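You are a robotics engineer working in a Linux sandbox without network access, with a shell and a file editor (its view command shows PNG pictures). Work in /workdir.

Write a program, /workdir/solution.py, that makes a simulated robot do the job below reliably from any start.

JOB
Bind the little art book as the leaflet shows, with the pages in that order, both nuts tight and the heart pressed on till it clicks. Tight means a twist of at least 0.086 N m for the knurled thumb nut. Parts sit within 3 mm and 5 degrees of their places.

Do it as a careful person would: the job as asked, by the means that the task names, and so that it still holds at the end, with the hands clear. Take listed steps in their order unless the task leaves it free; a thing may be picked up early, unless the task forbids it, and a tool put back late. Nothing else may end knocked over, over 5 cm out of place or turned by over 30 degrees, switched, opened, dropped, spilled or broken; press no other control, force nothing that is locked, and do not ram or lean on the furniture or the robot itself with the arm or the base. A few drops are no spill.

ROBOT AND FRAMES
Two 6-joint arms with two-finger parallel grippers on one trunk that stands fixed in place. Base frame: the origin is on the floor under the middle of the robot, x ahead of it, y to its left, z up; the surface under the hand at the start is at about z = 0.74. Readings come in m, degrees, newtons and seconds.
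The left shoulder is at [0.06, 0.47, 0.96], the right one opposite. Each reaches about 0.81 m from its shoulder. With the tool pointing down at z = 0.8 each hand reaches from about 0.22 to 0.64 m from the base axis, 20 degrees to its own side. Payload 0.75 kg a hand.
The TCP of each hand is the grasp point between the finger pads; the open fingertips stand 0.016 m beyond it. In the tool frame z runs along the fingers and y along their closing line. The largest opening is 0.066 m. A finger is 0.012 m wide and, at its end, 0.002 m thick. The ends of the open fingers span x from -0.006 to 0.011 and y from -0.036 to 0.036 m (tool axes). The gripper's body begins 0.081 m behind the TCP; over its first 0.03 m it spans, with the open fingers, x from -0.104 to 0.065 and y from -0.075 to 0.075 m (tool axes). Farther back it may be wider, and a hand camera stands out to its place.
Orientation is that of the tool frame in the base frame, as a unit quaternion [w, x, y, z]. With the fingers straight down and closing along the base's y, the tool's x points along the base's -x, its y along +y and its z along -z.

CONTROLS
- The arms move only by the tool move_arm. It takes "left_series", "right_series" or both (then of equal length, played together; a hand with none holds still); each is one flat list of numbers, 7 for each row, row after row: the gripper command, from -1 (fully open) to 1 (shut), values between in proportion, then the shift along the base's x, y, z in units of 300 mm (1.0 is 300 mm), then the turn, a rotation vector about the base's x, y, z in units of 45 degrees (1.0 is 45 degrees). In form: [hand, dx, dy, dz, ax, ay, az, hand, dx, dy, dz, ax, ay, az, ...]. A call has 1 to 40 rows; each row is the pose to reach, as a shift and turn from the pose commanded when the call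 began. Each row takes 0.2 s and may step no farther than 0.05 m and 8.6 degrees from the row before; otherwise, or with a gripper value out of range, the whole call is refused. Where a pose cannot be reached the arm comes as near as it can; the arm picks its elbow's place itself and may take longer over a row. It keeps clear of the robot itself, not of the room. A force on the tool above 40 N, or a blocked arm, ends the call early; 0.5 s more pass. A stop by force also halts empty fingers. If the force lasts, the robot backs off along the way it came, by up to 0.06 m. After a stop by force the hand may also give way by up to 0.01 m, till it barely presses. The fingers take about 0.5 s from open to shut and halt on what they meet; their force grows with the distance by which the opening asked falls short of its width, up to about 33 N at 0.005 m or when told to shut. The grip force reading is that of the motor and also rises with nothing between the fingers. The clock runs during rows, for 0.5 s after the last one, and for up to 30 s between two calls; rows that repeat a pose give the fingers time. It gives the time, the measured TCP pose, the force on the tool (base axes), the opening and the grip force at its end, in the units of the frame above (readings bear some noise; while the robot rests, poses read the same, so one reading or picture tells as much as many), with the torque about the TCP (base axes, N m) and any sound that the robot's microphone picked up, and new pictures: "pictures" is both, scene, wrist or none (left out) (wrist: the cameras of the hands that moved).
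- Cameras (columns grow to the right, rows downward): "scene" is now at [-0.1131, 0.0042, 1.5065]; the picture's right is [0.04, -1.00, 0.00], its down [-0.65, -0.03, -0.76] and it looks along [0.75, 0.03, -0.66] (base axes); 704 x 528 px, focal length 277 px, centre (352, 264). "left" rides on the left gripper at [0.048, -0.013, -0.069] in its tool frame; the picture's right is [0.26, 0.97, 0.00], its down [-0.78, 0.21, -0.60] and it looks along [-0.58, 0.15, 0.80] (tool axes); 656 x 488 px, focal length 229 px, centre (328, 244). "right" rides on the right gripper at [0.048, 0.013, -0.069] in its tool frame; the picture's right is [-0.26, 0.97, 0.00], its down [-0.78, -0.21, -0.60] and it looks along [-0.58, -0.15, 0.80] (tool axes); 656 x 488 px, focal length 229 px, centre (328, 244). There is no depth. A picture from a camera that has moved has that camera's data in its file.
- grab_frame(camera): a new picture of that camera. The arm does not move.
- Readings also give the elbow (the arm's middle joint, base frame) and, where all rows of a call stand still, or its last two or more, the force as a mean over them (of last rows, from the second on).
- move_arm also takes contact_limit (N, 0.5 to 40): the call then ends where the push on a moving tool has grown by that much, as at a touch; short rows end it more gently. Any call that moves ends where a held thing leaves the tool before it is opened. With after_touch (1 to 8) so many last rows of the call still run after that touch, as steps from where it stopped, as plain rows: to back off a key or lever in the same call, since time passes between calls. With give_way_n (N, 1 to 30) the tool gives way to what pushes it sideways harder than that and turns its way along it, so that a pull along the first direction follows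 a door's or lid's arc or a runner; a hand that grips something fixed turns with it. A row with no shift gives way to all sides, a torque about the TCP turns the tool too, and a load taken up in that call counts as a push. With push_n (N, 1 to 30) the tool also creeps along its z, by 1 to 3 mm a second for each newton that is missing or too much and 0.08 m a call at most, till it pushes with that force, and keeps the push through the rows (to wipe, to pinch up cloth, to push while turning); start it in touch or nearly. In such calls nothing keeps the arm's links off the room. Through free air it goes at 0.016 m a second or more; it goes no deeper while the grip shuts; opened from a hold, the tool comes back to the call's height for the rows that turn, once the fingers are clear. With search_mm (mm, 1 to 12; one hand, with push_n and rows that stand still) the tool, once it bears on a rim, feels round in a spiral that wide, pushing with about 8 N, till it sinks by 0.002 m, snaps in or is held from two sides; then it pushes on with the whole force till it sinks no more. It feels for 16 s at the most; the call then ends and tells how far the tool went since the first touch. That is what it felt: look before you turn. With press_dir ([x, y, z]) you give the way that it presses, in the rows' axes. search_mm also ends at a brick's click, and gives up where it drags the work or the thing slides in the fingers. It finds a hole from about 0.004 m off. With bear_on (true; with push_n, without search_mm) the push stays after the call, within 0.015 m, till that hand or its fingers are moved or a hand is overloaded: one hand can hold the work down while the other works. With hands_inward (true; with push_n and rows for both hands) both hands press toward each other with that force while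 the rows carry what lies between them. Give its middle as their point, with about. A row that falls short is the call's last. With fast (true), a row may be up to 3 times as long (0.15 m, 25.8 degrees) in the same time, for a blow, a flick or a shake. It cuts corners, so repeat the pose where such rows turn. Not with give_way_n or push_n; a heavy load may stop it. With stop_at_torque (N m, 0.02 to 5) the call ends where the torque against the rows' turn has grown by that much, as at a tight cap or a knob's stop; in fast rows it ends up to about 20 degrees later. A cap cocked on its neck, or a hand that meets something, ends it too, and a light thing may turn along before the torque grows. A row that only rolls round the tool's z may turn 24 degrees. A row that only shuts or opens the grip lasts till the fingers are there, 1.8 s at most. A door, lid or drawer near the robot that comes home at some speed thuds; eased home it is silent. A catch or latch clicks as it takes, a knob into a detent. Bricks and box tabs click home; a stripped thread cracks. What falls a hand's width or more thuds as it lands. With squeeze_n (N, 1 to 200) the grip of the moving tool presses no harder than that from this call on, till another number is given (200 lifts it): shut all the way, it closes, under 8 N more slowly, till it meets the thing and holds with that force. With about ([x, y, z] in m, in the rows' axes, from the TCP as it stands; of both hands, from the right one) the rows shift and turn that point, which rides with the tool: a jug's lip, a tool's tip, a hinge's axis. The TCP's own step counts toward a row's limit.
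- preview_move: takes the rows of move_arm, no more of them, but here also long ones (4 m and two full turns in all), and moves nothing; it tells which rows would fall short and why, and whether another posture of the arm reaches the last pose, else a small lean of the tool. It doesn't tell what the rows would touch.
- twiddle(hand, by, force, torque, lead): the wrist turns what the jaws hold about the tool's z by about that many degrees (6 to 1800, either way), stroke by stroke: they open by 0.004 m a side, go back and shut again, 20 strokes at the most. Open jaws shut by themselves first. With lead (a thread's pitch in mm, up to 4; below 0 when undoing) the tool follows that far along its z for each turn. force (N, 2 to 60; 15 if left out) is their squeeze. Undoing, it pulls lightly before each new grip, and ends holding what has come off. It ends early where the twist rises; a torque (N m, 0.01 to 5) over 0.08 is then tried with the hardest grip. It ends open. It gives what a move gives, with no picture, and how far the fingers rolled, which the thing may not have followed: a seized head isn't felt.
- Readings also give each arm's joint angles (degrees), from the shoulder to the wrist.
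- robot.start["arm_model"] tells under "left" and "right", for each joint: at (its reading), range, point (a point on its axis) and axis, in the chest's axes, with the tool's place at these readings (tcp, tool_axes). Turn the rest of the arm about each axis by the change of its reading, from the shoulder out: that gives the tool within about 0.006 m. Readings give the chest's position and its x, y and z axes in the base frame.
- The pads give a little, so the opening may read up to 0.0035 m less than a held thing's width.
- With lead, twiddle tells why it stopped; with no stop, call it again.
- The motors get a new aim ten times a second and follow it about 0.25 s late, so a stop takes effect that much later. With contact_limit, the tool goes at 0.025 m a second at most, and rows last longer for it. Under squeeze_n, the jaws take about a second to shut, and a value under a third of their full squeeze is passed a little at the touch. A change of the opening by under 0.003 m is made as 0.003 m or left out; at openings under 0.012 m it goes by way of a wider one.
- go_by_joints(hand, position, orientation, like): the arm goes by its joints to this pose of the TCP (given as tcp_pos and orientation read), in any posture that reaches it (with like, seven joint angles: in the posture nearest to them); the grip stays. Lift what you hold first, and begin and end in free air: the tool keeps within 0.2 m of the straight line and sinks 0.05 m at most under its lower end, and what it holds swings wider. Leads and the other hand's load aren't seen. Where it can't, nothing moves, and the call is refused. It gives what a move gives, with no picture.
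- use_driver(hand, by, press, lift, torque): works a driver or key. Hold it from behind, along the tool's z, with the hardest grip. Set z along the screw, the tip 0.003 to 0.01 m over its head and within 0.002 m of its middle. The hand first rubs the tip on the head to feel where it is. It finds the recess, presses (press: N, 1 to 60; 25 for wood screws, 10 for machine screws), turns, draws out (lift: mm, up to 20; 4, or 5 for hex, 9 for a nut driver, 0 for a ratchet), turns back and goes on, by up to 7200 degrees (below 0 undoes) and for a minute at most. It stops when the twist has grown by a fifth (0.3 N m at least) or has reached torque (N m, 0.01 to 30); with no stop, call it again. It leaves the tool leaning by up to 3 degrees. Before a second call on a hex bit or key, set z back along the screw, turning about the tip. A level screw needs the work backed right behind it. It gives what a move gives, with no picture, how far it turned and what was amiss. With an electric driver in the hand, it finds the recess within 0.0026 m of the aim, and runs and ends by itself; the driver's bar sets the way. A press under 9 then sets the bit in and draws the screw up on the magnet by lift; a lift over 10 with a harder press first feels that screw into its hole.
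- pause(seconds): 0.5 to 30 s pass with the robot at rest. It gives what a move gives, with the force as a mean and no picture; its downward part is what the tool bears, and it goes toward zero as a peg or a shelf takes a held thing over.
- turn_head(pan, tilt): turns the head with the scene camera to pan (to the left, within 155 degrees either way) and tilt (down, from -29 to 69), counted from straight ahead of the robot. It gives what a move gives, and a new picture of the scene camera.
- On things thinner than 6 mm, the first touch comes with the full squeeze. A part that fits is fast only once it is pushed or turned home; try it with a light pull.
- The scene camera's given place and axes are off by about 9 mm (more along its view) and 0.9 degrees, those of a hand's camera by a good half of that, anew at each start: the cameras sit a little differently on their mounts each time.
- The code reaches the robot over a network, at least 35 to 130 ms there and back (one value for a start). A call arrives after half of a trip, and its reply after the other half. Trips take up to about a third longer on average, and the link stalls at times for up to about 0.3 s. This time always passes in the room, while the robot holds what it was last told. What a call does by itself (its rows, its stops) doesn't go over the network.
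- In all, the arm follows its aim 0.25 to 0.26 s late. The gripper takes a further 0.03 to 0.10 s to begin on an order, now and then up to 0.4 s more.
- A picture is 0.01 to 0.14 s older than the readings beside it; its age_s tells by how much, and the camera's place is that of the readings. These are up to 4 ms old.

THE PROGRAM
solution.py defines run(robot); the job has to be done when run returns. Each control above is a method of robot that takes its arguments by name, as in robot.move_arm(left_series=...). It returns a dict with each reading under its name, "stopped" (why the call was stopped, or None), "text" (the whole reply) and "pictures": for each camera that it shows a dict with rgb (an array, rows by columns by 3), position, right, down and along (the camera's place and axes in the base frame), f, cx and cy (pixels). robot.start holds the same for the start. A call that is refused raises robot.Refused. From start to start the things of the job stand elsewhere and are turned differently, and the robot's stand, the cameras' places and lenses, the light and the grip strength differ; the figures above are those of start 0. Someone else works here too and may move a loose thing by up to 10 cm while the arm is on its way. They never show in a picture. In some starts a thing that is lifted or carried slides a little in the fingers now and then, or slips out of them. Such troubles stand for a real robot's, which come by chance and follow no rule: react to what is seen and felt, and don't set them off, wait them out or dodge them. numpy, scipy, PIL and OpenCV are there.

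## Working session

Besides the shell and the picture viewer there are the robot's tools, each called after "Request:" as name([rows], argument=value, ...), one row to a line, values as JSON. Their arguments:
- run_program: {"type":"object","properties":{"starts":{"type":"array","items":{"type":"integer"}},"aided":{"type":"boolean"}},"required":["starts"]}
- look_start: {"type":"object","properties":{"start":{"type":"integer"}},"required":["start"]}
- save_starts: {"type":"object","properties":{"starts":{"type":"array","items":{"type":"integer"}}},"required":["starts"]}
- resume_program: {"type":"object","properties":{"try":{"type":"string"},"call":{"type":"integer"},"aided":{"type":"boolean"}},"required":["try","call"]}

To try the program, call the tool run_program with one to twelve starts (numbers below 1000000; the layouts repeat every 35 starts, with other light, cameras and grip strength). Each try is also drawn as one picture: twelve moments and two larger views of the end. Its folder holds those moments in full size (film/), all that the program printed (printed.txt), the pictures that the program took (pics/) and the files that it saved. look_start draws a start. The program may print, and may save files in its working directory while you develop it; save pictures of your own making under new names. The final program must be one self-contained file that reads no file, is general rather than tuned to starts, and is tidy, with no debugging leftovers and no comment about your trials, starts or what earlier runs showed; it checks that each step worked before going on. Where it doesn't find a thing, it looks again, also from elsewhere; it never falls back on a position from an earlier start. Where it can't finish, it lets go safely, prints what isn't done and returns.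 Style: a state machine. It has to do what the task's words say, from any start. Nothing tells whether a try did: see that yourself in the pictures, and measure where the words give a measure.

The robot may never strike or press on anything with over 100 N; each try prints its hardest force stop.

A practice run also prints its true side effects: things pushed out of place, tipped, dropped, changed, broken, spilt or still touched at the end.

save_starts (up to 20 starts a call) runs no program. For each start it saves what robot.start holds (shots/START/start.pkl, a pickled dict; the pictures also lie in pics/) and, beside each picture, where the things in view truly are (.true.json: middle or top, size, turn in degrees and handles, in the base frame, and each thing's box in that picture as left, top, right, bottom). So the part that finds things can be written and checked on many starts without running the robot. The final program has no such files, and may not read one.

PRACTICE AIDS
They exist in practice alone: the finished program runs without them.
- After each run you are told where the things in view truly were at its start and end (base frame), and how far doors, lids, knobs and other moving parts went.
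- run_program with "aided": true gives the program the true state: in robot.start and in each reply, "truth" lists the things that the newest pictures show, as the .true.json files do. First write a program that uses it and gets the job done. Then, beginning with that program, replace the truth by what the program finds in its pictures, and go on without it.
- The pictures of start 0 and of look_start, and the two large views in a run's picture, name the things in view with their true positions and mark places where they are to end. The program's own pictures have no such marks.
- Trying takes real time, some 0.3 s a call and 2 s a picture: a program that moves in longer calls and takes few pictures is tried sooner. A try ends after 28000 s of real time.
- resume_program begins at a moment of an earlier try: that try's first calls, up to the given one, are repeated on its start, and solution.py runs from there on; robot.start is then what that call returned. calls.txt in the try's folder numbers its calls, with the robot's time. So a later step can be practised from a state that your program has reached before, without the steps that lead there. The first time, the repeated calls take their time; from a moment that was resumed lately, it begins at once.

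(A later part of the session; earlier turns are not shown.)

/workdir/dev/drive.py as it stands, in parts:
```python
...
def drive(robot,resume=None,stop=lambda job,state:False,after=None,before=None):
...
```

Request:
run_program(starts=[55,210,211,213,215,217,220,222,225,32,33,34], aided=false)

```text
start 55: the program ran to its end; ended at 2198 s after 1586 calls; force stops 0; side effects: none; picture: runs/063_start55/film.png
truly, at the start (base frame, m): back cover middle [0.584, 0.056, 0.777], turned 90.0 degrees; painted page middle [0.453, 0.152, 0.756], turned -88.0 degrees; spacer strip middle [0.314, -0.342, 0.755], turned -90.0 degrees; painted page middle [0.353, 0.298, 0.756], turned -92.0 degrees; spacer strip middle [0.36, -0.342, 0.755], turned -90.0 degrees; painted page middle [0.452, -0.198, 0.756], turned -88.0 degrees; spacer strip middle [0.406, -0.342, 0.755], turned -90.0 degrees; painted page middle [0.553, 0.297, 0.756], turned -92.0 degrees; spacer strip middle [0.452, -0.343, 0.755], turned -90.0 degrees; painted page middle [0.352, -0.197, 0.756], turned -88.0 degrees; spacer strip middle [0.498, -0.343, 0.755], turned -90.0 degrees; painted page middle [0.353, 0.153, 0.756], turned -92.0 degrees; spacer strip middle [0.544, -0.343, 0.755], turned -90.0 degrees; painted page middle [0.453, 0.297, 0.756], turned -88.0 degrees; spacer strip middle [0.59, -0.343, 0.755], turned -90.0 degrees; front cover middle [0.552, -0.198, 0.757], turned -90.0 degrees
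truly, at the end (base frame, m): back cover middle [0.326, -0.08, 0.777], turned -116.0 degrees; painted page middle [0.326, -0.08, 0.755], turned -116.0 degrees; painted page middle [0.326, -0.079, 0.762], turned -116.0 degrees; spacer strip middle [0.344, -0.087, 0.788], turned -116.0 degrees; painted page middle [0.326, -0.08, 0.768], turned -116.0 degrees; painted page middle [0.326, -0.079, 0.774], turned -116.0 degrees; painted page middle [0.326, -0.079, 0.781], turned -116.0 degrees; spacer strip middle [0.344, -0.088, 0.756], turned -116.0 degrees; painted page middle [0.326, -0.079, 0.787], turned -116.0 degrees; painted page middle [0.326, -0.079, 0.794], turned -116.0 degrees; front cover middle [0.326, -0.08, 0.801], turned -116.0 degrees; knurled thumb nut middle [0.329, -0.121, 0.806], turned 128.0 degrees; knurled thumb nut middle [0.36, -0.056, 0.806], turned 109.0 degrees; resin heart middle [0.319, -0.076, 0.806], turned -118.0 degrees
Nut 1 holds against 0.34 N m.
Nut 2 holds against 0.18 N m.
Nut 1 holds against 0.30 N m.
The book is bound.

start 210: the program ran to its end; ended at 411 s after 217 calls; force stops 0; side effects: none; picture: runs/063_start210/film.png
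truly, at the start (base frame, m): back cover middle [0.631, 0.186, 0.777], turned -95.0 degrees; painted page middle [0.528, 0.272, 0.756], turned -87.0 degrees; spacer strip middle [0.401, -0.226, 0.755], turned -89.0 degrees; painted page middle [0.424, 0.415, 0.756], turned -91.0 degrees; spacer strip middle [0.447, -0.225, 0.755], turned -89.0 degrees; painted page middle [0.536, -0.078, 0.756], turned -87.0 degrees; spacer strip middle [0.493, -0.224, 0.755], turned -89.0 degrees; painted page middle [0.624, 0.42, 0.756], turned -91.0 degrees; spacer strip middle [0.539, -0.223, 0.755], turned -89.0 degrees; painted page middle [0.436, -0.08, 0.756], turned -87.0 degrees; spacer strip middle [0.585, -0.221, 0.755], turned -89.0 degrees; painted page middle [0.428, 0.27, 0.756], turned -91.0 degrees; spacer strip middle [0.631, -0.22, 0.755], turned -89.0 degrees; painted page middle [0.524, 0.417, 0.756], turned -87.0 degrees; spacer strip middle [0.677, -0.219, 0.755], turned -89.0 degrees; front cover middle [0.636, -0.075, 0.757], turned -89.0 degrees
truly, at the end (base frame, m): back cover middle [0.414, 0.14, 0.777], turned -88.0 degrees; painted page middle [0.414, 0.14, 0.755], turned -88.0 degrees; spacer strip middle [0.401, -0.226, 0.755], turned -89.0 degrees; painted page middle [0.424, 0.415, 0.756], turned -91.0 degrees; spacer strip middle [0.447, -0.225, 0.755], turned -89.0 degrees; painted page middle [0.536, -0.078, 0.756], turned -87.0 degrees; spacer strip middle [0.493, -0.224, 0.755], turned -89.0 degrees; painted page middle [0.624, 0.42, 0.756], turned -91.0 degrees; spacer strip middle [0.539, -0.223, 0.755], turned -89.0 degrees; painted page middle [0.436, -0.08, 0.756], turned -87.0 degrees; spacer strip middle [0.585, -0.221, 0.755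], turned -89.0 degrees; painted page middle [0.428, 0.27, 0.756], turned -91.0 degrees; spacer strip middle [0.631, -0.22, 0.755], turned -89.0 degrees; painted page middle [0.524, 0.417, 0.756], turned -87.0 degrees; spacer strip middle [0.677, -0.219, 0.755], turned -89.0 degrees; front cover middle [0.636, -0.075, 0.757], turned -89.0 degrees
No hand can take the spacer where it lies. Not done: purple page, pink page, orange page, yellow page, green page, red page, spacer, spacer, spacer, spacer, spacer, spacer, spacer, front cover, nut, nut, heart.

start 211: the program ran to its end; ended at 2117 s after 1442 calls; force stops 0; side effects: none; picture: runs/063_start211/film.png
truly, at the start (base frame, m): back cover middle [0.516, 0.11, 0.777], turned -170.0 degrees; painted page middle [0.404, 0.288, 0.756], turned -87.0 degrees; spacer strip middle [0.278, -0.21, 0.755], turned -89.0 degrees; painted page middle [0.3, 0.431, 0.756], turned -91.0 degrees; spacer strip middle [0.324, -0.209, 0.755], turned -89.0 degrees; painted page middle [0.412, -0.062, 0.756], turned -87.0 degrees; spacer strip middle [0.37, -0.208, 0.755], turned -89.0 degrees; painted page middle [0.5, 0.436, 0.756], turned -91.0 degrees; spacer strip middle [0.416, -0.207, 0.755], turned -89.0 degrees; painted page middle [0.312, -0.064, 0.756], turned -87.0 degrees; spacer strip middle [0.462, -0.206, 0.755], turned -89.0 degrees; painted page middle [0.304, 0.286, 0.756], turned -91.0 degrees; spacer strip middle [0.508, -0.204, 0.755], turned -89.0 degrees; painted page middle [0.4, 0.433, 0.756], turned -87.0 degrees; spacer strip middle [0.554, -0.203, 0.755], turned -89.0 degrees; front cover middle [0.512, -0.059, 0.757], turned -89.0 degrees
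truly, at the end (base frame, m): back cover middle [0.313, 0.048, 0.777], turned -106.0 degrees; painted page middle [0.314, 0.048, 0.755], turned -106.0 degrees; painted page middle [0.313, 0.048, 0.762], turned -106.0 degrees; painted page middle [0.313, 0.047, 0.768], turned -106.0 degrees; painted page middle [0.314, 0.048, 0.774], turned -106.0 degrees; painted page middle [0.313, 0.049, 0.781], turned -107.0 degrees; painted page middle [0.313, 0.048, 0.787], turned -107.0 degrees; painted page middle [0.314, 0.049, 0.794], turned -107.0 degrees; front cover middle [0.314, 0.049, 0.801], turned -107.0 degrees; knurled thumb nut middle [0.323, 0.008, 0.806], turned 126.0 degrees; knurled thumb nut middle [0.343, 0.077, 0.806], turned 54.0 degrees; resin heart middle [0.307, 0.051, 0.806], turned -108.0 degrees
Nut 1 holds against 0.22 N m.
Nut 2 holds against 0.26 N m.
Nut 1 holds against 0.19 N m.
The book is bound.

start 213: the program ran to its end; ended at 2275 s after 1526 calls; force stops 0; side effects: none; picture: runs/063_start213/film.png
truly, at the start (base frame, m): back cover middle [0.418, 0.041, 0.777], turned -106.0 degrees; painted page middle [0.434, 0.214, 0.756], turned -87.0 degrees; spacer strip middle [0.305, -0.283, 0.755], turned -89.0 degrees; painted page middle [0.331, 0.357, 0.756], turned -91.0 degrees; spacer strip middle [0.351, -0.282, 0.755], turned -89.0 degrees; painted page middle [0.44, -0.136, 0.756], turned -87.0 degrees; spacer strip middle [0.396, -0.282, 0.755], turned -89.0 degrees; painted page middle [0.531, 0.361, 0.756], turned -91.0 degrees; spacer strip middle [0.442, -0.281, 0.755], turned -89.0 degrees; painted page middle [0.34, -0.138, 0.756], turned -87.0 degrees; spacer strip middle [0.488,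 -0.28, 0.755], turned -89.0 degrees; painted page middle [0.334, 0.212, 0.756], turned -91.0 degrees; spacer strip middle [0.534, -0.279, 0.755], turned -89.0 degrees; painted page middle [0.431, 0.359, 0.756], turned -87.0 degrees; spacer strip middle [0.58, -0.278, 0.755], turned -89.0 degrees; front cover middle [0.54, -0.134, 0.757], turned -89.0 degrees
truly, at the end (base frame, m): back cover middle [0.306, 0.054, 0.777], turned -107.0 degrees; painted page middle [0.306, 0.054, 0.755], turned -107.0 degrees; painted page middle [0.306, 0.054, 0.762], turned -107.0 degrees; painted page middle [0.306, 0.054, 0.768], turned -107.0 degrees; painted page middle [0.307, 0.055, 0.774], turned -107.0 degrees; painted page middle [0.306, 0.055, 0.781], turned -107.0 degrees; painted page middle [0.306, 0.055, 0.787], turned -107.0 degrees; painted page middle [0.306, 0.055, 0.794], turned -107.0 degrees; front cover middle [0.307, 0.055, 0.801], turned -108.0 degrees; knurled thumb nut middle [0.336, 0.083, 0.806], turned 87.0 degrees; knurled thumb nut middle [0.315, 0.014, 0.807], turned -77.0 degrees; resin heart middle [0.299, 0.057, 0.806], turned -108.0 degrees
Nut 2 holds against 0.23 N m.
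Nut 1 holds against 0.25 N m.
Nut 2 holds against 0.20 N m.
The book is bound.

start 215: the program ran to its end; ended at 2185 s after 1584 calls; force stops 0; side effects: none; picture: runs/063_start215/film.png
truly, at the start (base frame, m): back cover middle [0.539, 0.111, 0.777], turned 144.0 degrees; painted page middle [0.43, 0.296, 0.756], turned -90.0 degrees; spacer strip middle [0.276, -0.194, 0.755], turned -92.0 degrees; painted page middle [0.335, 0.444, 0.756], turned -94.0 degrees; spacer strip middle [0.322, -0.196, 0.755], turned -92.0 degrees; painted page middle [0.419, -0.054, 0.756], turned -90.0 degrees; spacer strip middle [0.368, -0.197, 0.755], turned -92.0 degrees; painted page middle [0.534, 0.438, 0.756], turned -94.0 degrees; spacer strip middle [0.414, -0.199, 0.755], turned -92.0 degrees; painted page middle [0.319, -0.051, 0.756], turned -90.0 degrees; spacer strip middle [0.46, -0.2, 0.755], turned -92.0 degrees; painted page middle [0.33, 0.299, 0.756], turned -94.0 degrees; spacer strip middle [0.506, -0.202, 0.755], turned -92.0 degrees; painted page middle [0.435, 0.441, 0.756], turned -90.0 degrees; spacer strip middle [0.552, -0.203, 0.755], turned -92.0 degrees; front cover middle [0.519, -0.057, 0.757], turned -92.0 degrees
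truly, at the end (base frame, m): back cover middle [0.314, 0.094, 0.777], turned -107.0 degrees; painted page middle [0.314, 0.094, 0.755], turned -107.0 degrees; painted page middle [0.314, 0.094, 0.762], turned -107.0 degrees; painted page middle [0.314, 0.094, 0.768], turned -107.0 degrees; painted page middle [0.314, 0.094, 0.774], turned -107.0 degrees; painted page middle [0.314, 0.094, 0.781], turned -107.0 degrees; painted page middle [0.314, 0.094, 0.787], turned -108.0 degrees; painted page middle [0.315, 0.095, 0.793], turned -108.0 degrees; front cover middle [0.315, 0.095, 0.801], turned -108.0 degrees; knurled thumb nut middle [0.344, 0.123, 0.805], turned 87.0 degrees; knurled thumb nut middle [0.323, 0.054, 0.807], turned 171.0 degrees; resin heart middle [0.308, 0.098, 0.806], turned -108.0 degrees
Setback in THREAD: a move was cut short: stopped in row 5 (left hand): the held thing left the tool; the commanded pose is now the measured one.
Nut 1 holds against 0.18 N m.
Nut 2 holds against 0.30 N m.
Nut 1 holds against 0.16 N m.
The book is bound.

start 217: the program ran to its end; ended at 2148 s after 1461 calls; force stops 0; side effects: none; picture: runs/063_start217/film.png
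truly, at the start (base frame, m): back cover middle [0.375, 0.269, 0.777], turned -82.0 degrees; painted page middle [0.388, 0.425, 0.756], turned -90.0 degrees; spacer strip middle [0.237, -0.066, 0.755], turned -92.0 degrees; painted page middle [0.292, 0.573, 0.756], turned -94.0 degrees; spacer strip middle [0.283, -0.067, 0.755], turned -92.0 degrees; painted page middle [0.379, 0.075, 0.756], turned -90.0 degrees; spacer strip middle [0.329, -0.069, 0.755], turned -92.0 degrees; painted page middle [0.492, 0.567, 0.756], turned -94.0 degrees; spacer strip middle [0.375, -0.07, 0.755], turned -92.0 degrees; painted page middle [0.279, 0.078, 0.756], turned -90.0 degrees; spacer strip middle [0.421, -0.071, 0.755], turned -92.0 degrees; painted page middle [0.288, 0.428, 0.756], turned -94.0 degrees; spacer strip middle [0.467, -0.072, 0.755], turned -92.0 degrees; painted page middle [0.392, 0.57, 0.756], turned -90.0 degrees; spacer strip middle [0.513, -0.073, 0.755], turned -92.0 degrees; front cover middle [0.479, 0.072, 0.757], turned -92.0 degrees
truly, at the end (base frame, m): back cover middle [0.358, 0.275, 0.777], turned -85.0 degrees; painted page middle [0.358, 0.275, 0.755], turned -85.0 degrees; painted page middle [0.358, 0.276, 0.762], turned -85.0 degrees; painted page middle [0.357, 0.275, 0.768], turned -85.0 degrees; painted page middle [0.357, 0.275, 0.774], turned -85.0 degrees; painted page middle [0.358, 0.275, 0.781], turned -85.0 degrees; painted page middle [0.357, 0.275, 0.787], turned -85.0 degrees; painted page middle [0.357, 0.275, 0.794], turned -85.0 degrees; front cover middle [0.358, 0.276, 0.801], turned -85.0 degrees; knurled thumb nut middle [0.375, 0.313, 0.806], turned -23.0 degrees; knurled thumb nut middle [0.381, 0.241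, 0.807], turned 146.0 degrees; resin heart middle [0.35, 0.275, 0.806], turned -85.0 degrees; binding board middle [0.383, 0.25, 0.746], turned -92.0 degrees
Nut 1 holds against 0.17 N m.
Nut 2 holds against 0.27 N m.
Nut 1 holds against 0.18 N m.
The book is bound.

start 220: the program ran to its end; ended at 2600 s after 1683 calls; force stops 0; side effects: none; picture: runs/063_start220/film.png
truly, at the start (base frame, m): back cover middle [0.574, 0.009, 0.777], turned -129.0 degrees; painted page middle [0.43, 0.207, 0.756], turned -89.0 degrees; spacer strip middle [0.281, -0.285, 0.755], turned -91.0 degrees; painted page middle [0.334, 0.354, 0.756], turned -93.0 degrees; spacer strip middle [0.327, -0.286, 0.755], turned -91.0 degrees; painted page middle [0.422, -0.143, 0.756], turned -89.0 degrees; spacer strip middle [0.373, -0.287, 0.755], turned -91.0 degrees; painted page middle [0.533, 0.349, 0.756], turned -93.0 degrees; spacer strip middle [0.419, -0.288, 0.755], turned -91.0 degrees; painted page middle [0.322, -0.141, 0.756], turned -89.0 degrees; spacer strip middle [0.465, -0.289, 0.755], turned -91.0 degrees; painted page middle [0.33, 0.209, 0.756], turned -93.0 degrees; spacer strip middle [0.51, -0.29, 0.755], turned -91.0 degrees; painted page middle [0.433, 0.352, 0.756], turned -89.0 degrees; spacer strip middle [0.556, -0.291, 0.755], turned -91.0 degrees; front cover middle [0.522, -0.145, 0.757], turned -91.0 degrees
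truly, at the end (base frame, m): back cover middle [0.325, 0.049, 0.777], turned -125.0 degrees; painted page middle [0.325, 0.049, 0.755], turned -125.0 degrees; painted page middle [0.325, 0.049, 0.762], turned -125.0 degrees; painted page middle [0.324, 0.049, 0.768], turned -125.0 degrees; painted page middle [0.325, 0.049, 0.774], turned -124.0 degrees; painted page middle [0.324, 0.049, 0.781], turned -125.0 degrees; painted page middle [0.325, 0.05, 0.787], turned -125.0 degrees; painted page middle [0.325, 0.05, 0.794], turned -124.0 degrees; front cover middle [0.326, 0.05, 0.801], turned -126.0 degrees; knurled thumb nut middle [0.321, 0.008, 0.806], turned 142.0 degrees; knurled thumb nut middle [0.362, 0.067, 0.806], turned 46.0 degrees; resin heart middle [0.319, 0.054, 0.806], turned -124.0 degrees
Nut 1 holds against 0.21 N m.
Nut 2 holds against 0.26 N m.
Nut 1 holds against 0.29 N m.
The book is bound.

start 222: the program ran to its end; ended at 2499 s after 1639 calls; force stops 0; side effects: none; picture: runs/063_start222/film.png
truly, at the start (base frame, m): back cover middle [0.517, 0.032, 0.777], turned 78.0 degrees; painted page middle [0.42, 0.164, 0.756], turned -86.0 degrees; spacer strip middle [0.298, -0.335, 0.755], turned -88.0 degrees; painted page middle [0.316, 0.305, 0.756], turned -90.0 degrees; spacer strip middle [0.344, -0.334, 0.755], turned -88.0 degrees; painted page middle [0.431, -0.186, 0.756], turned -86.0 degrees; spacer strip middle [0.39, -0.333, 0.755], turned -88.0 degrees; painted page middle [0.516, 0.312, 0.756], turned -90.0 degrees; spacer strip middle [0.436, -0.331, 0.755], turned -88.0 degrees; painted page middle [0.331, -0.189, 0.756], turned -86.0 degrees; spacer strip middle [0.482, -0.33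, 0.755], turned -88.0 degrees; painted page middle [0.32, 0.161, 0.756], turned -90.0 degrees; spacer strip middle [0.528, -0.328, 0.755], turned -88.0 degrees; painted page middle [0.416, 0.309, 0.756], turned -86.0 degrees; spacer strip middle [0.574, -0.327, 0.755], turned -88.0 degrees; front cover middle [0.531, -0.183, 0.757], turned -88.0 degrees
truly, at the end (base frame, m): back cover middle [0.333, -0.068, 0.777], turned -104.0 degrees; painted page middle [0.333, -0.068, 0.755], turned -104.0 degrees; spacer strip middle [0.352, -0.073, 0.775], turned -104.0 degrees; painted page middle [0.333, -0.068, 0.762], turned -104.0 degrees; spacer strip middle [0.352, -0.073, 0.794], turned -104.0 degrees; painted page middle [0.333, -0.069, 0.768], turned -104.0 degrees; spacer strip middle [0.352, -0.073, 0.781], turned -104.0 degrees; painted page middle [0.333, -0.069, 0.774], turned -104.0 degrees; spacer strip middle [0.352, -0.073, 0.788], turned -104.0 degrees; painted page middle [0.333, -0.068, 0.781], turned -104.0 degrees; spacer strip middle [0.352, -0.073, 0.769], turned -104.0 degrees; painted page middle [0.333, -0.068, 0.787], turned -104.0 degrees; spacer strip middle [0.352, -0.073, 0.763], turned -104.0 degrees; painted page middle [0.333, -0.067, 0.794], turned -104.0 degrees; spacer strip middle [0.352, -0.073, 0.756], turned -104.0 degrees; front cover middle [0.334, -0.067, 0.801], turned -104.0 degrees
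Nut 2 holds against 0.22 N m.
Nut 1 holds against 0.16 N m.
Nut 2 holds against 0.15 N m.
The book is bound.

start 225: the program ran to its end; ended at 2456 s after 1677 calls; force stops 0; side effects: none; picture: runs/063_start225/film.png
truly, at the start (base frame, m): back cover middle [0.522, 0.206, 0.777], turned 175.0 degrees; painted page middle [0.394, 0.326, 0.756], turned -91.0 degrees; spacer strip middle [0.232, -0.161, 0.755], turned -93.0 degrees; painted page middle [0.302, 0.476, 0.756], turned -95.0 degrees; spacer strip middle [0.278, -0.163, 0.755], turned -93.0 degrees; painted page middle [0.377, -0.023, 0.756], turned -91.0 degrees; spacer strip middle [0.323, -0.166, 0.755], turned -93.0 degrees; painted page middle [0.502, 0.466, 0.756], turned -95.0 degrees; spacer strip middle [0.369, -0.168, 0.755], turned -93.0 degrees; painted page middle [0.277, -0.018, 0.756], turned -91.0 degrees; spacer strip middle [0.415, -0.17, 0.755], turned -93.0 degrees; painted page middle [0.295, 0.331, 0.756], turned -95.0 degrees; spacer strip middle [0.461, -0.173, 0.755], turned -93.0 degrees; painted page middle [0.402, 0.471, 0.756], turned -91.0 degrees; spacer strip middle [0.507, -0.175, 0.755], turned -93.0 degrees; front cover middle [0.477, -0.028, 0.757], turned -93.0 degrees
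truly, at the end (base frame, m): back cover middle [0.308, 0.107, 0.777], turned -126.0 degrees; painted page middle [0.308, 0.108, 0.755], turned -127.0 degrees; painted page middle [0.308, 0.108, 0.762], turned -126.0 degrees; painted page middle [0.308, 0.107, 0.768], turned -127.0 degrees; painted page middle [0.308, 0.107, 0.774], turned -126.0 degrees; painted page middle [0.308, 0.107, 0.781], turned -126.0 degrees; painted page middle [0.308, 0.108, 0.787], turned -127.0 degrees; painted page middle [0.308, 0.108, 0.794], turned -126.0 degrees; front cover middle [0.309, 0.108, 0.801], turned -127.0 degrees; knurled thumb nut middle [0.303, 0.066, 0.806], turned 104.0 degrees; knurled thumb nut middle [0.346, 0.124, 0.806], turned -175.0 degrees; resin heart middle [0.303, 0.112, 0.806], turned -127.0 degrees
Setback in PICK: there is no room for the hand.
Nut 1 holds against 0.24 N m.
Nut 2 holds against 0.31 N m.
Nut 1 holds against 0.27 N m.
The book is bound.

start 32: the program ran to its end; ended at 2323 s after 1527 calls; force stops 0; side effects: none; picture: runs/063_start32/film.png
truly, at the start (base frame, m): back cover middle [0.337, 0.15, 0.777], turned -159.0 degrees; painted page middle [0.473, 0.276, 0.756], turned -87.0 degrees; spacer strip middle [0.345, -0.221, 0.755], turned -89.0 degrees; painted page middle [0.371, 0.419, 0.756], turned -91.0 degrees; spacer strip middle [0.391, -0.22, 0.755], turned -89.0 degrees; painted page middle [0.48, -0.074, 0.756], turned -87.0 degrees; spacer strip middle [0.437, -0.219, 0.755], turned -89.0 degrees; painted page middle [0.571, 0.423, 0.756], turned -91.0 degrees; spacer strip middle [0.483, -0.218, 0.755], turned -89.0 degrees; painted page middle [0.38, -0.075, 0.756], turned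 -87.0 degrees; spacer strip middle [0.529, -0.218, 0.755], turned -89.0 degrees; painted page middle [0.373, 0.275, 0.756], turned -91.0 degrees; spacer strip middle [0.575, -0.217, 0.755], turned -89.0 degrees; painted page middle [0.471, 0.421, 0.756], turned -87.0 degrees; spacer strip middle [0.621, -0.216, 0.755], turned -89.0 degrees; front cover middle [0.58, -0.072, 0.757], turned -89.0 degrees
truly, at the end (base frame, m): back cover middle [0.337, 0.059, 0.777], turned -108.0 degrees; painted page middle [0.337, 0.058, 0.755], turned -107.0 degrees; painted page middle [0.337, 0.059, 0.762], turned -108.0 degrees; painted page middle [0.337, 0.059, 0.768], turned -107.0 degrees; painted page middle [0.337, 0.059, 0.774], turned -108.0 degrees; painted page middle [0.337, 0.059, 0.781], turned -108.0 degrees; painted page middle [0.337, 0.059, 0.787], turned -108.0 degrees; painted page middle [0.337, 0.059, 0.794], turned -108.0 degrees; front cover middle [0.338, 0.059, 0.801], turned -108.0 degrees; knurled thumb nut middle [0.367, 0.087, 0.806], turned -167.0 degrees; knurled thumb nut middle [0.345, 0.018, 0.806], turned -14.0 degrees; resin heart middle [0.679, -0.038, 0.745], turned -178.0 degrees
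Setback in PICK: the fingers have not closed on the heart.
Nut 2 holds against 0.25 N m.
Nut 1 holds against 0.34 N m.
Nut 2 holds against 0.26 N m.
No hand can take the heart where it lies. Not done: heart.

start 33: the program ran to its end; ended at 1018 s after 656 calls; force stops 0; side effects: none; picture: runs/063_start33/film.png
truly, at the start (base frame, m): back cover middle [0.545, 0.04, 0.777], turned -127.0 degrees; painted page middle [0.51, 0.19, 0.756], turned -90.0 degrees; spacer strip middle [0.355, -0.299, 0.755], turned -92.0 degrees; painted page middle [0.415, 0.339, 0.756], turned -94.0 degrees; spacer strip middle [0.401, -0.301, 0.755], turned -92.0 degrees; painted page middle [0.498, -0.159, 0.756], turned -90.0 degrees; spacer strip middle [0.447, -0.303, 0.755], turned -92.0 degrees; painted page middle [0.615, 0.332, 0.756], turned -94.0 degrees; spacer strip middle [0.492, -0.304, 0.755], turned -92.0 degrees; painted page middle [0.398, -0.156, 0.756], turned -90.0 degrees; spacer strip middle [0.538, -0.306, 0.755], turned -92.0 degrees; painted page middle [0.41, 0.194, 0.756], turned -94.0 degrees; spacer strip middle [0.584, -0.308, 0.755], turned -92.0 degrees; painted page middle [0.515, 0.335, 0.756], turned -90.0 degrees; spacer strip middle [0.63, -0.309, 0.755], turned -92.0 degrees; front cover middle [0.598, -0.163, 0.757], turned -92.0 degrees
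truly, at the end (base frame, m): back cover middle [0.399, 0.403, 0.783], turned -97.0 degrees; painted page middle [0.51, 0.19, 0.756], turned -90.0 degrees; spacer strip middle [0.355, -0.3, 0.755], turned -92.0 degrees; painted page middle [0.413, 0.327, 0.756], turned -91.0 degrees; spacer strip middle [0.401, -0.301, 0.755], turned -92.0 degrees; painted page middle [0.498, -0.16, 0.756], turned -90.0 degrees; spacer strip middle [0.447, -0.303, 0.755], turned -92.0 degrees; painted page middle [0.615, 0.332, 0.756], turned -94.0 degrees; spacer strip middle [0.493, -0.305, 0.755], turned -92.0 degrees; painted page middle [0.398, -0.156, 0.756], turned -90.0 degrees; spacer strip middle [0.538, -0.306, 0.755], turned -92.0 degrees; painted page middle [0.41, 0.194, 0.756], turned -94.0 degrees; spacer strip middle [0.584, -0.308, 0.755], turned -92.0 degrees; painted page middle [0.515, 0.335, 0.756], turned -90.0 degrees; spacer strip middle [0.63, -0.309, 0.755], turned -92.0 degrees; front cover middle [0.598, -0.163, 0.757], turned -92.0 degrees
Setback in SET_DOWN: something lies under the back cover.
Setback in SET_DOWN: something lies under the back cover.
Setback in SET_DOWN: something lies under the back cover.
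The work does not get on (something lies under the back cover). Not done: blue page, purple page, pink page, orange page, yellow page, green page, red page, spacer, spacer, spacer, spacer, spacer, spacer, spacer, front cover, nut, nut, heart.

start 34: the program ran to its end; ended at 2182 s after 1518 calls; force stops 0; side effects: none; picture: runs/063_start34/film.png
truly, at the start (base frame, m): back cover middle [0.534, 0.005, 0.777], turned -16.0 degrees; painted page middle [0.445, 0.21, 0.756], turned -87.0 degrees; spacer strip middle [0.314, -0.287, 0.755], turned -89.0 degrees; painted page middle [0.343, 0.353, 0.756], turned -91.0 degrees; spacer strip middle [0.36, -0.287, 0.755], turned -89.0 degrees; painted page middle [0.45, -0.14, 0.756], turned -87.0 degrees; spacer strip middle [0.406, -0.286, 0.755], turned -89.0 degrees; painted page middle [0.543, 0.356, 0.756], turned -91.0 degrees; spacer strip middle [0.452, -0.285, 0.755], turned -89.0 degrees; painted page middle [0.35, -0.142, 0.756], turned -87.0 degrees; spacer strip middle [0.498, -0.285, 0.755], turned -89.0 degrees; painted page middle [0.345, 0.208, 0.756], turned -91.0 degrees; spacer strip middle [0.544, -0.284, 0.755], turned -89.0 degrees; painted page middle [0.443, 0.355, 0.756], turned -87.0 degrees; spacer strip middle [0.59, -0.283, 0.755], turned -89.0 degrees; front cover middle [0.55, -0.139, 0.757], turned -89.0 degrees
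truly, at the end (base frame, m): back cover middle [0.314, 0.065, 0.777], turned -105.0 degrees; painted page middle [0.314, 0.065, 0.755], turned -105.0 degrees; painted page middle [0.314, 0.065, 0.762], turned -105.0 degrees; painted page middle [0.314, 0.065, 0.768], turned -105.0 degrees; painted page middle [0.314, 0.065, 0.774], turned -104.0 degrees; painted page middle [0.314, 0.065, 0.781], turned -105.0 degrees; painted page middle [0.314, 0.065, 0.787], turned -105.0 degrees; painted page middle [0.314, 0.065, 0.794], turned -105.0 degrees; front cover middle [0.315, 0.066, 0.801], turned -105.0 degrees; knurled thumb nut middle [0.343, 0.095, 0.806], turned 20.0 degrees; knurled thumb nut middle [0.324, 0.025, 0.806], turned 11.0 degrees; resin heart middle [0.307, 0.068, 0.806], turned -106.0 degrees
Setback in THREAD: a move was cut short: stopped in row 10 (left hand): the held thing left the tool; the commanded pose is now the measured one.
Nut 2 holds against 0.21 N m.
Nut 1 holds against 0.19 N m.
Nut 2 holds against 0.25 N m.
The book is bound.
```

```bash
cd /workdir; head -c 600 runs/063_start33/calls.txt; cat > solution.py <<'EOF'
import sys; sys.path.insert(0,'/workdir/dev')
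from drive import *
def run(robot):
    drive(robot,stop=lambda job,state: len(job.seats)>2 or len(job.robot.log)>235)
EOF
```

```text
1 0.8 s go_by_joints
2 4.6 s move_arm
3 5.4 s go_by_joints
4 7.9 s move_arm
5 9.0 s turn_head
6 18.5 s move_arm
7 18.6 s grab_frame
8 20.6 s move_arm
9 20.7 s grab_frame
10 24.2 s move_arm
11 24.2 s grab_frame
12 27.3 s move_arm
13 27.4 s grab_frame
14 30.9 s move_arm
15 30.9 s grab_frame
16 37.2 s move_arm
17 37.3 s grab_frame
18 41.8 s move_arm
19 41.8 s grab_frame
20 43.5 s move_arm
21 43.6 s grab_frame
22 48.9 s move_arm
23 48.9 s grab_frame
24 53.8 s move_arm
25 53.9 s grab_frame
26 56.6 s move_arm
27 56.6 s grab_frame
28 60.2 s move_arm
29 60.3 s grab_frame
30 63.8 s move_arm
31 63.8 s g
```

View /workdir/runs/063_start33/film.png

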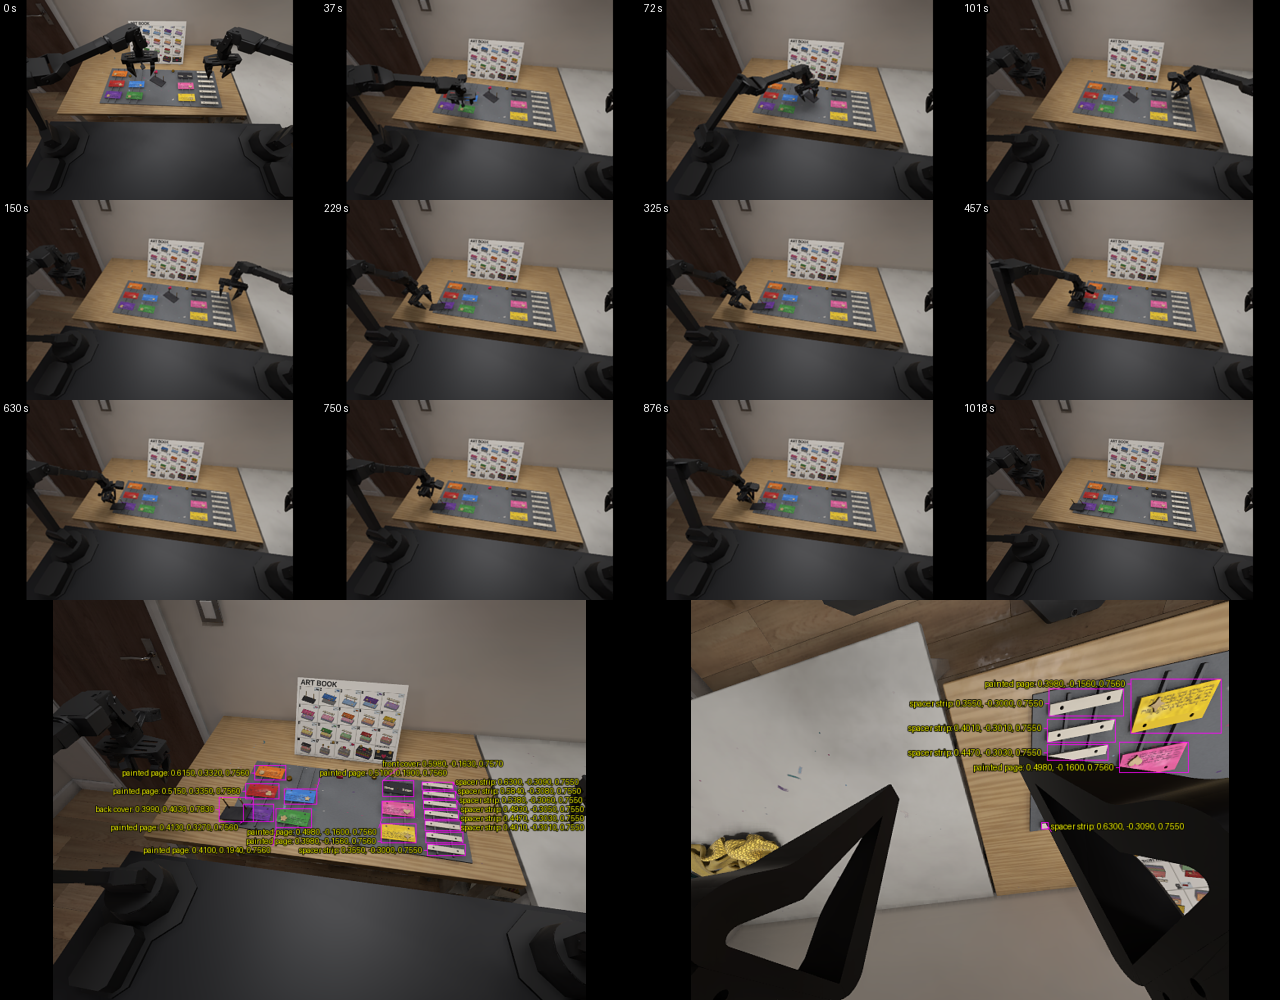

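View /workdir/runs/063_start32/film.png

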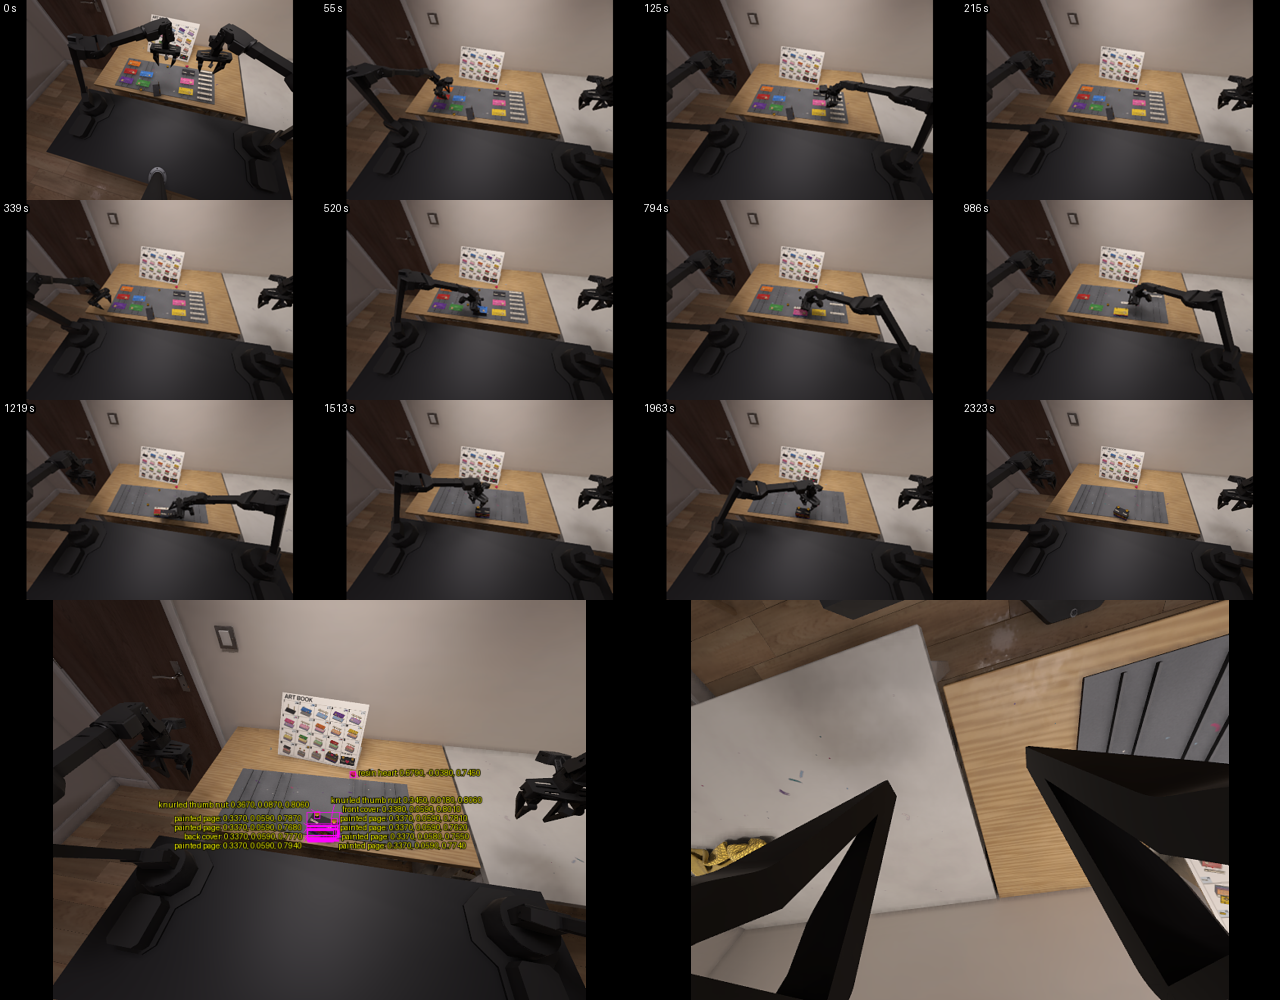

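Request:
run_program(starts=[210,32,33], aided=false)

```text
start 210: the program ran to its end; ended at 404 s after 211 calls; force stops 0; side effects: none; picture: runs/064_start210/film.png
truly, at the start (base frame, m): back cover middle [0.631, 0.186, 0.777], turned -95.0 degrees; painted page middle [0.528, 0.272, 0.756], turned -87.0 degrees; spacer strip middle [0.401, -0.226, 0.755], turned -89.0 degrees; painted page middle [0.424, 0.415, 0.756], turned -91.0 degrees; spacer strip middle [0.447, -0.225, 0.755], turned -89.0 degrees; painted page middle [0.536, -0.078, 0.756], turned -87.0 degrees; spacer strip middle [0.493, -0.224, 0.755], turned -89.0 degrees; painted page middle [0.624, 0.42, 0.756], turned -91.0 degrees; spacer strip middle [0.539, -0.223, 0.755], turned -89.0 degrees; painted page middle [0.436, -0.08, 0.756], turned -87.0 degrees; spacer strip middle [0.585, -0.221, 0.755], turned -89.0 degrees; painted page middle [0.428, 0.27, 0.756], turned -91.0 degrees; spacer strip middle [0.631, -0.22, 0.755], turned -89.0 degrees; painted page middle [0.524, 0.417, 0.756], turned -87.0 degrees; spacer strip middle [0.677, -0.219, 0.755], turned -89.0 degrees; front cover middle [0.636, -0.075, 0.757], turned -89.0 degrees
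truly, at the end (base frame, m): back cover middle [0.414, 0.139, 0.777], turned -89.0 degrees; painted page middle [0.413, 0.139, 0.755], turned -89.0 degrees; spacer strip middle [0.401, -0.226, 0.755], turned -89.0 degrees; painted page middle [0.424, 0.415, 0.756], turned -91.0 degrees; spacer strip middle [0.447, -0.225, 0.755], turned -89.0 degrees; painted page middle [0.536, -0.078, 0.756], turned -87.0 degrees; spacer strip middle [0.493, -0.224, 0.755], turned -89.0 degrees; painted page middle [0.624, 0.42, 0.756], turned -91.0 degrees; spacer strip middle [0.539, -0.223, 0.755], turned -89.0 degrees; painted page middle [0.436, -0.08, 0.756], turned -87.0 degrees; spacer strip middle [0.585, -0.221, 0.755], turned -89.0 degrees; painted page middle [0.428, 0.27, 0.756], turned -91.0 degrees; spacer strip middle [0.631, -0.22, 0.755], turned -89.0 degrees; painted page middle [0.524, 0.417, 0.756], turned -87.0 degrees; spacer strip middle [0.677, -0.219, 0.755], turned -89.0 degrees; front cover middle [0.636, -0.075, 0.757], turned -89.0 degrees
No hand can take the spacer where it lies. Not done: purple page, pink page, orange page, yellow page, green page, red page, spacer, spacer, spacer, spacer, spacer, spacer, spacer, front cover, nut, nut, heart.

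start 32: the program ran to its end; ended at 377 s after 241 calls; force stops 0; side effects: bind strip4 is still touched; picture: runs/064_start32/film.png
truly, at the start (base frame, m): back cover middle [0.337, 0.15, 0.777], turned -159.0 degrees; painted page middle [0.473, 0.276, 0.756], turned -87.0 degrees; spacer strip middle [0.345, -0.221, 0.755], turned -89.0 degrees; painted page middle [0.371, 0.419, 0.756], turned -91.0 degrees; spacer strip middle [0.391, -0.22, 0.755], turned -89.0 degrees; painted page middle [0.48, -0.074, 0.756], turned -87.0 degrees; spacer strip middle [0.437, -0.219, 0.755], turned -89.0 degrees; painted page middle [0.571, 0.423, 0.756], turned -91.0 degrees; spacer strip middle [0.483, -0.218, 0.755], turned -89.0 degrees; painted page middle [0.38, -0.075, 0.756], turned -87.0 degrees; spacer strip middle [0.529, -0.218, 0.755], turned -89.0 degrees; painted page middle [0.373, 0.275, 0.756], turned -91.0 degrees; spacer strip middle [0.575, -0.217, 0.755], turned -89.0 degrees; painted page middle [0.471, 0.421, 0.756], turned -87.0 degrees; spacer strip middle [0.621, -0.216, 0.755], turned -89.0 degrees; front cover middle [0.58, -0.072, 0.757], turned -89.0 degrees
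truly, at the end (base frame, m): back cover middle [0.36, 0.073, 0.777], turned -89.0 degrees; painted page middle [0.36, 0.073, 0.755], turned -89.0 degrees; spacer strip middle [0.345, -0.221, 0.755], turned -89.0 degrees; painted page middle [0.371, 0.419, 0.756], turned -91.0 degrees; spacer strip middle [0.391, -0.22, 0.755], turned -89.0 degrees; painted page middle [0.48, -0.074, 0.756], turned -87.0 degrees; spacer strip middle [0.437, -0.219, 0.755], turned -89.0 degrees; painted page middle [0.571, 0.423, 0.756], turned -91.0 degrees; spacer strip middle [0.483, -0.218, 0.755], turned -89.0 degrees; painted page middle [0.38, -0.075, 0.756], turned -87.0 degrees; spacer strip middle [0.527, -0.218, 0.785], turned -90.0 degrees; painted page middle [0.373, 0.275, 0.756], turned -91.0 degrees; spacer strip middle [0.575, -0.217, 0.755], turned -89.0 degrees; painted page middle [0.471, 0.421, 0.756], turned -87.0 degrees; spacer strip middle [0.621, -0.216, 0.755], turned -89.0 degrees; front cover middle [0.58, -0.072, 0.757], turned -89.0 degrees

start 33: the program ran to its end; ended at 401 s after 237 calls; force stops 0; side effects: none; picture: runs/064_start33/film.png
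truly, at the start (base frame, m): back cover middle [0.545, 0.04, 0.777], turned -127.0 degrees; painted page middle [0.51, 0.19, 0.756], turned -90.0 degrees; spacer strip middle [0.355, -0.299, 0.755], turned -92.0 degrees; painted page middle [0.415, 0.339, 0.756], turned -94.0 degrees; spacer strip middle [0.401, -0.301, 0.755], turned -92.0 degrees; painted page middle [0.498, -0.159, 0.756], turned -90.0 degrees; spacer strip middle [0.447, -0.303, 0.755], turned -92.0 degrees; painted page middle [0.615, 0.332, 0.756], turned -94.0 degrees; spacer strip middle [0.492, -0.304, 0.755], turned -92.0 degrees; painted page middle [0.398, -0.156, 0.756], turned -90.0 degrees; spacer strip middle [0.538, -0.306, 0.755], turned -92.0 degrees; painted page middle [0.41, 0.194, 0.756], turned -94.0 degrees; spacer strip middle [0.584, -0.308, 0.755], turned -92.0 degrees; painted page middle [0.515, 0.335, 0.756], turned -90.0 degrees; spacer strip middle [0.63, -0.309, 0.755], turned -92.0 degrees; front cover middle [0.598, -0.163, 0.757], turned -92.0 degrees
truly, at the end (base frame, m): back cover middle [0.401, 0.402, 0.783], turned -92.0 degrees; painted page middle [0.51, 0.19, 0.756], turned -90.0 degrees; spacer strip middle [0.355, -0.299, 0.755], turned -92.0 degrees; painted page middle [0.415, 0.337, 0.763], turned -91.0 degrees; spacer strip middle [0.401, -0.301, 0.755], turned -92.0 degrees; painted page middle [0.498, -0.159, 0.756], turned -90.0 degrees; spacer strip middle [0.447, -0.303, 0.755], turned -92.0 degrees; painted page middle [0.615, 0.332, 0.756], turned -94.0 degrees; spacer strip middle [0.492, -0.304, 0.755], turned -92.0 degrees; painted page middle [0.398, -0.156, 0.756], turned -90.0 degrees; spacer strip middle [0.538, -0.306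, 0.755], turned -92.0 degrees; painted page middle [0.41, 0.194, 0.756], turned -94.0 degrees; spacer strip middle [0.584, -0.308, 0.755], turned -92.0 degrees; painted page middle [0.515, 0.335, 0.756], turned -90.0 degrees; spacer strip middle [0.63, -0.309, 0.755], turned -92.0 degrees; front cover middle [0.598, -0.163, 0.757], turned -92.0 degrees
```

```bash
cd /workdir; for s in 210 32 33; do echo "=== $s"; grep -v "examine\| home \|tilt\|grain" runs/064_start$s/notes.txt | cut -c1-150 | head -44; done
```

```text
=== 210
lost []
@ 78 LOCATE 94
  located [ 0.02 -0.27 -0.68] [ 0.43  1.07 -0.05]
@ 84 PLAN 100
site [407.18 142.86 751.62]
PLAN heart left SET_DOWN [397.42  68.3  757.26] [409.07  51.5  756.12] 0.0
@ 84 LOOK 105
  seen [-0.04 -0.34 -0.36] [ 0.    0.   -0.09]
@ 89 PICK 108
    homed left 2.7 [ 0.88  0.04 -0.6 ] [-0.02 -0.08  0.15]
  sunk -0.89 [ 1.42 -0.37  0.89]
  gripped 28.8 33.3
  lifted 28.8
@ 100 SET_DOWN 113
  in hand 18 0.78 [-0.96  0.13  0.95 -0.2   0.6  -1.29]
    homed left 3.2 [-0.5   0.17  0.84] [-0.   -0.16  0.27]
  set down -0.16 -3.35
@ 111 PLAN 119
PLAN back cover left BIND [624.11 188.71 752.  ] [427.17 143.36 751.62] 1.08
@ 111 LOOK 120
  seen [0.14 0.17 0.  ] [0.   0.   0.21]
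@ 117 PICK 127
    homed left 7.4 [ 0.37  0.6  -0.55] [-0.2   0.03  0.08]
  sunk -1.25 [ 0.76 -0.97  1.25]
  gripped 3.9 32.8
  lifted 3.9
@ 128 SET_DOWN 131
    homed left 1.5 [-0.08  1.07 -0.01] [0.03 0.   0.02]
  set down 0.79 -28.45
@ 143 LOCATE 150
  located [ 0.23 -1.85 -0.22] [-0.1   0.14 -0.14]
@ 149 PLAN 158
PLAN blue page left BIND [521.06 275.24 755.5 ] [427.4  141.51 760.  ] 0.0
@ 149 LOOK 159
  seen [-0.08 -0.06 -0.06] [ 0.03 -0.06  0.02]
@ 154 PICK 161
    homed left 1.8 [-0.04  0.76  0.98] [0.39 0.02 0.01]
  sunk -0.15 [ 0.31 -0.9   0.15]
  gripped 57.0 15.8
  lifted 57.0
@ 166 THREAD 164
  in hand 77 0.96 [ 1.74 -0.08  0.27  0.05 -0.04 -0.24]
  beside 87.58 [-54.   0.  20.] 30.0
  in hand 67 0.84 [ 1.59 -0.09  0.44 -0.1   0.06 -0.38]
=== 32
lost []
@ 78 LOCATE 93
  located [ 0.59 -0.64 -1.22] [ 0.97 -0.15  0.32]
@ 84 PLAN 99
site [363.71  70.21 751.72]
PLAN nut left SET_DOWN [313.8  270.54 757.6 ] [421.96 184.12 757.86] 0.0
@ 84 LOOK 103
  seen [ 1.07  0.03 -0.92] [-0.94  4.02 -0.09]
@ 89 PICK 106
    homed left 1.5 [ 0.15 -0.26 -0.22] [-0.   -0.1   0.25]
  sunk 0.45 [-0.18 -0.39 -0.45]
  gripped 19.8 30.0
  lifted 19.8
@ 100 SET_DOWN 111
  in hand 15 0.88 [-0.25  0.31  1.43 -0.   -0.   -0.  ]
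    homed left 1.8 [ 0.12 -0.34  0.14] [-0.2   0.12 -0.01]
  set down -0.07 -4.61
@ 110 PLAN 118
PLAN heart right SET_DOWN [658.89 -53.21 753.87] [485.54  22.94 760.24] 5.01
@ 110 LOOK 120
  seen [ 2.24  1.4  -2.77] [-3.9  -0.28 -6.34]
@ 116 PICK 126
    homed right 3.9 [0.49 1.09 0.52] [-0.19  0.24  0.06]
  sunk 0.18 [ 1.5  -0.62  1.32]
  gripped 25.2 29.9
  lifted 25.2
@ 127 SET_DOWN 129
  in hand 9 0.53 [-2.8  -0.1  -1.31 -0.03 -4.95  2.99]
    homed right 2.3 [ 0.42 -0.52  0.28] [ 0.   -0.18 -0.25]
  set down 0.13 -0.0
@ 138 PLAN 140
PLAN back cover left BIND [341.02 147.01 752.  ] [383.7   70.52 751.72] 0.37
@ 138 LOOK 141
  seen [-0.1   0.13  0.  ] [ 0.   0.  -0.2]
@ 144 PICK 147
    homed left 2.0 [-0.48 -0.16  0.64] [-0.02  0.11 -0.39]
  sunk 0.35 [-0.66  0.83 -0.35]
  gripped 3.6 29.7
  lifted 3.6
@ 155 SET_DOWN 153
    homed left 2.3 [ 0.07 -0.32 -0.58] [-0.21  0.03 -0.41]
  set down 0.46 -30.3
@ 168 LOCATE 160
  located [-0.76 -0.43 -1.05] [ 0.16  0.05 -0.36]
=== 33
lost []
@ 78 LOCATE 90
  located [ 0.08 -0.44 -1.17] [0.54 0.83 0.1 ]
@ 84 PLAN 98
site [408.06 396.77 751.77]
PLAN back cover left BIND [549.    33.78 752.  ] [428.04 395.83 751.77] 2.06
@ 84 LOOK 100
  seen [-0.15  0.06  0.  ] [0.   0.   0.13]
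@ 89 PICK 103
    homed left 2.4 [ 1.05 -0.34  1.17] [ 0.08 -0.33  0.13]
  sunk -2.46 [ 1.87 -1.61  2.46]
  gripped 3.5 25.7
  lifted 3.5
@ 99 SET_DOWN 107
    homed left 1.5 [-1.03  3.6  -0.42] [-0.07  0.38 -0.89]
    homed left 1.5 [-0.48  1.78 -0.2 ] [ 0.07  0.09 -0.75]
  set down -0.03 -17.23
@ 114 LOCATE 119
  located [-2.66 -0.63  6.13] [-13.35   0.35   3.4 ]
@ 120 PLAN 124
PLAN back cover left BIND [405.39 394.95 757.94] [428.04 395.83 751.77] 0.26
@ 120 LOOK 125
  seen [-0.13  0.02 -0.7 ] [ 0.16  0.01 -0.04]
@ 126 PICK 129
    homed left 1.5 [0.4  0.08 0.24] [ 0.1  -0.12 -0.28]
  sunk 0.25 [ 0.22  0.39 -0.25]
  gripped 3.8 25.5
  lifted 3.8
@ 136 SET_DOWN 134
    homed left 1.5 [-0.1  -0.23 -0.09] [-0.27  0.01 -0.04]
  set down -0.43 -30.32
@ 145 LOCATE 142
  located [-0.01 -4.87  6.3 ] [-13.51   0.67  -0.01]
@ 150 PLAN 147
PLAN back cover left BIND [408.06 391.91 758.08] [428.04 395.83 751.77] 0.25
@ 150 LOOK 148
  seen [ 0.02 -0.11 -0.16] [ 0.15  0.4  -0.16]
@ 156 PICK 155
    homed left 1.5 [-0.16  0.6   0.32] [ 0.11 -0.17 -0.03]
  sunk 0.45 [-0.38  0.6  -0.45]
  gripped 3.8 25.6
  lifted 3.8
@ 166 SET_DOWN 160
    homed left 1.5 [-0.46 -0.68 -0.03] [-0.17  0.1  -0.25]
```

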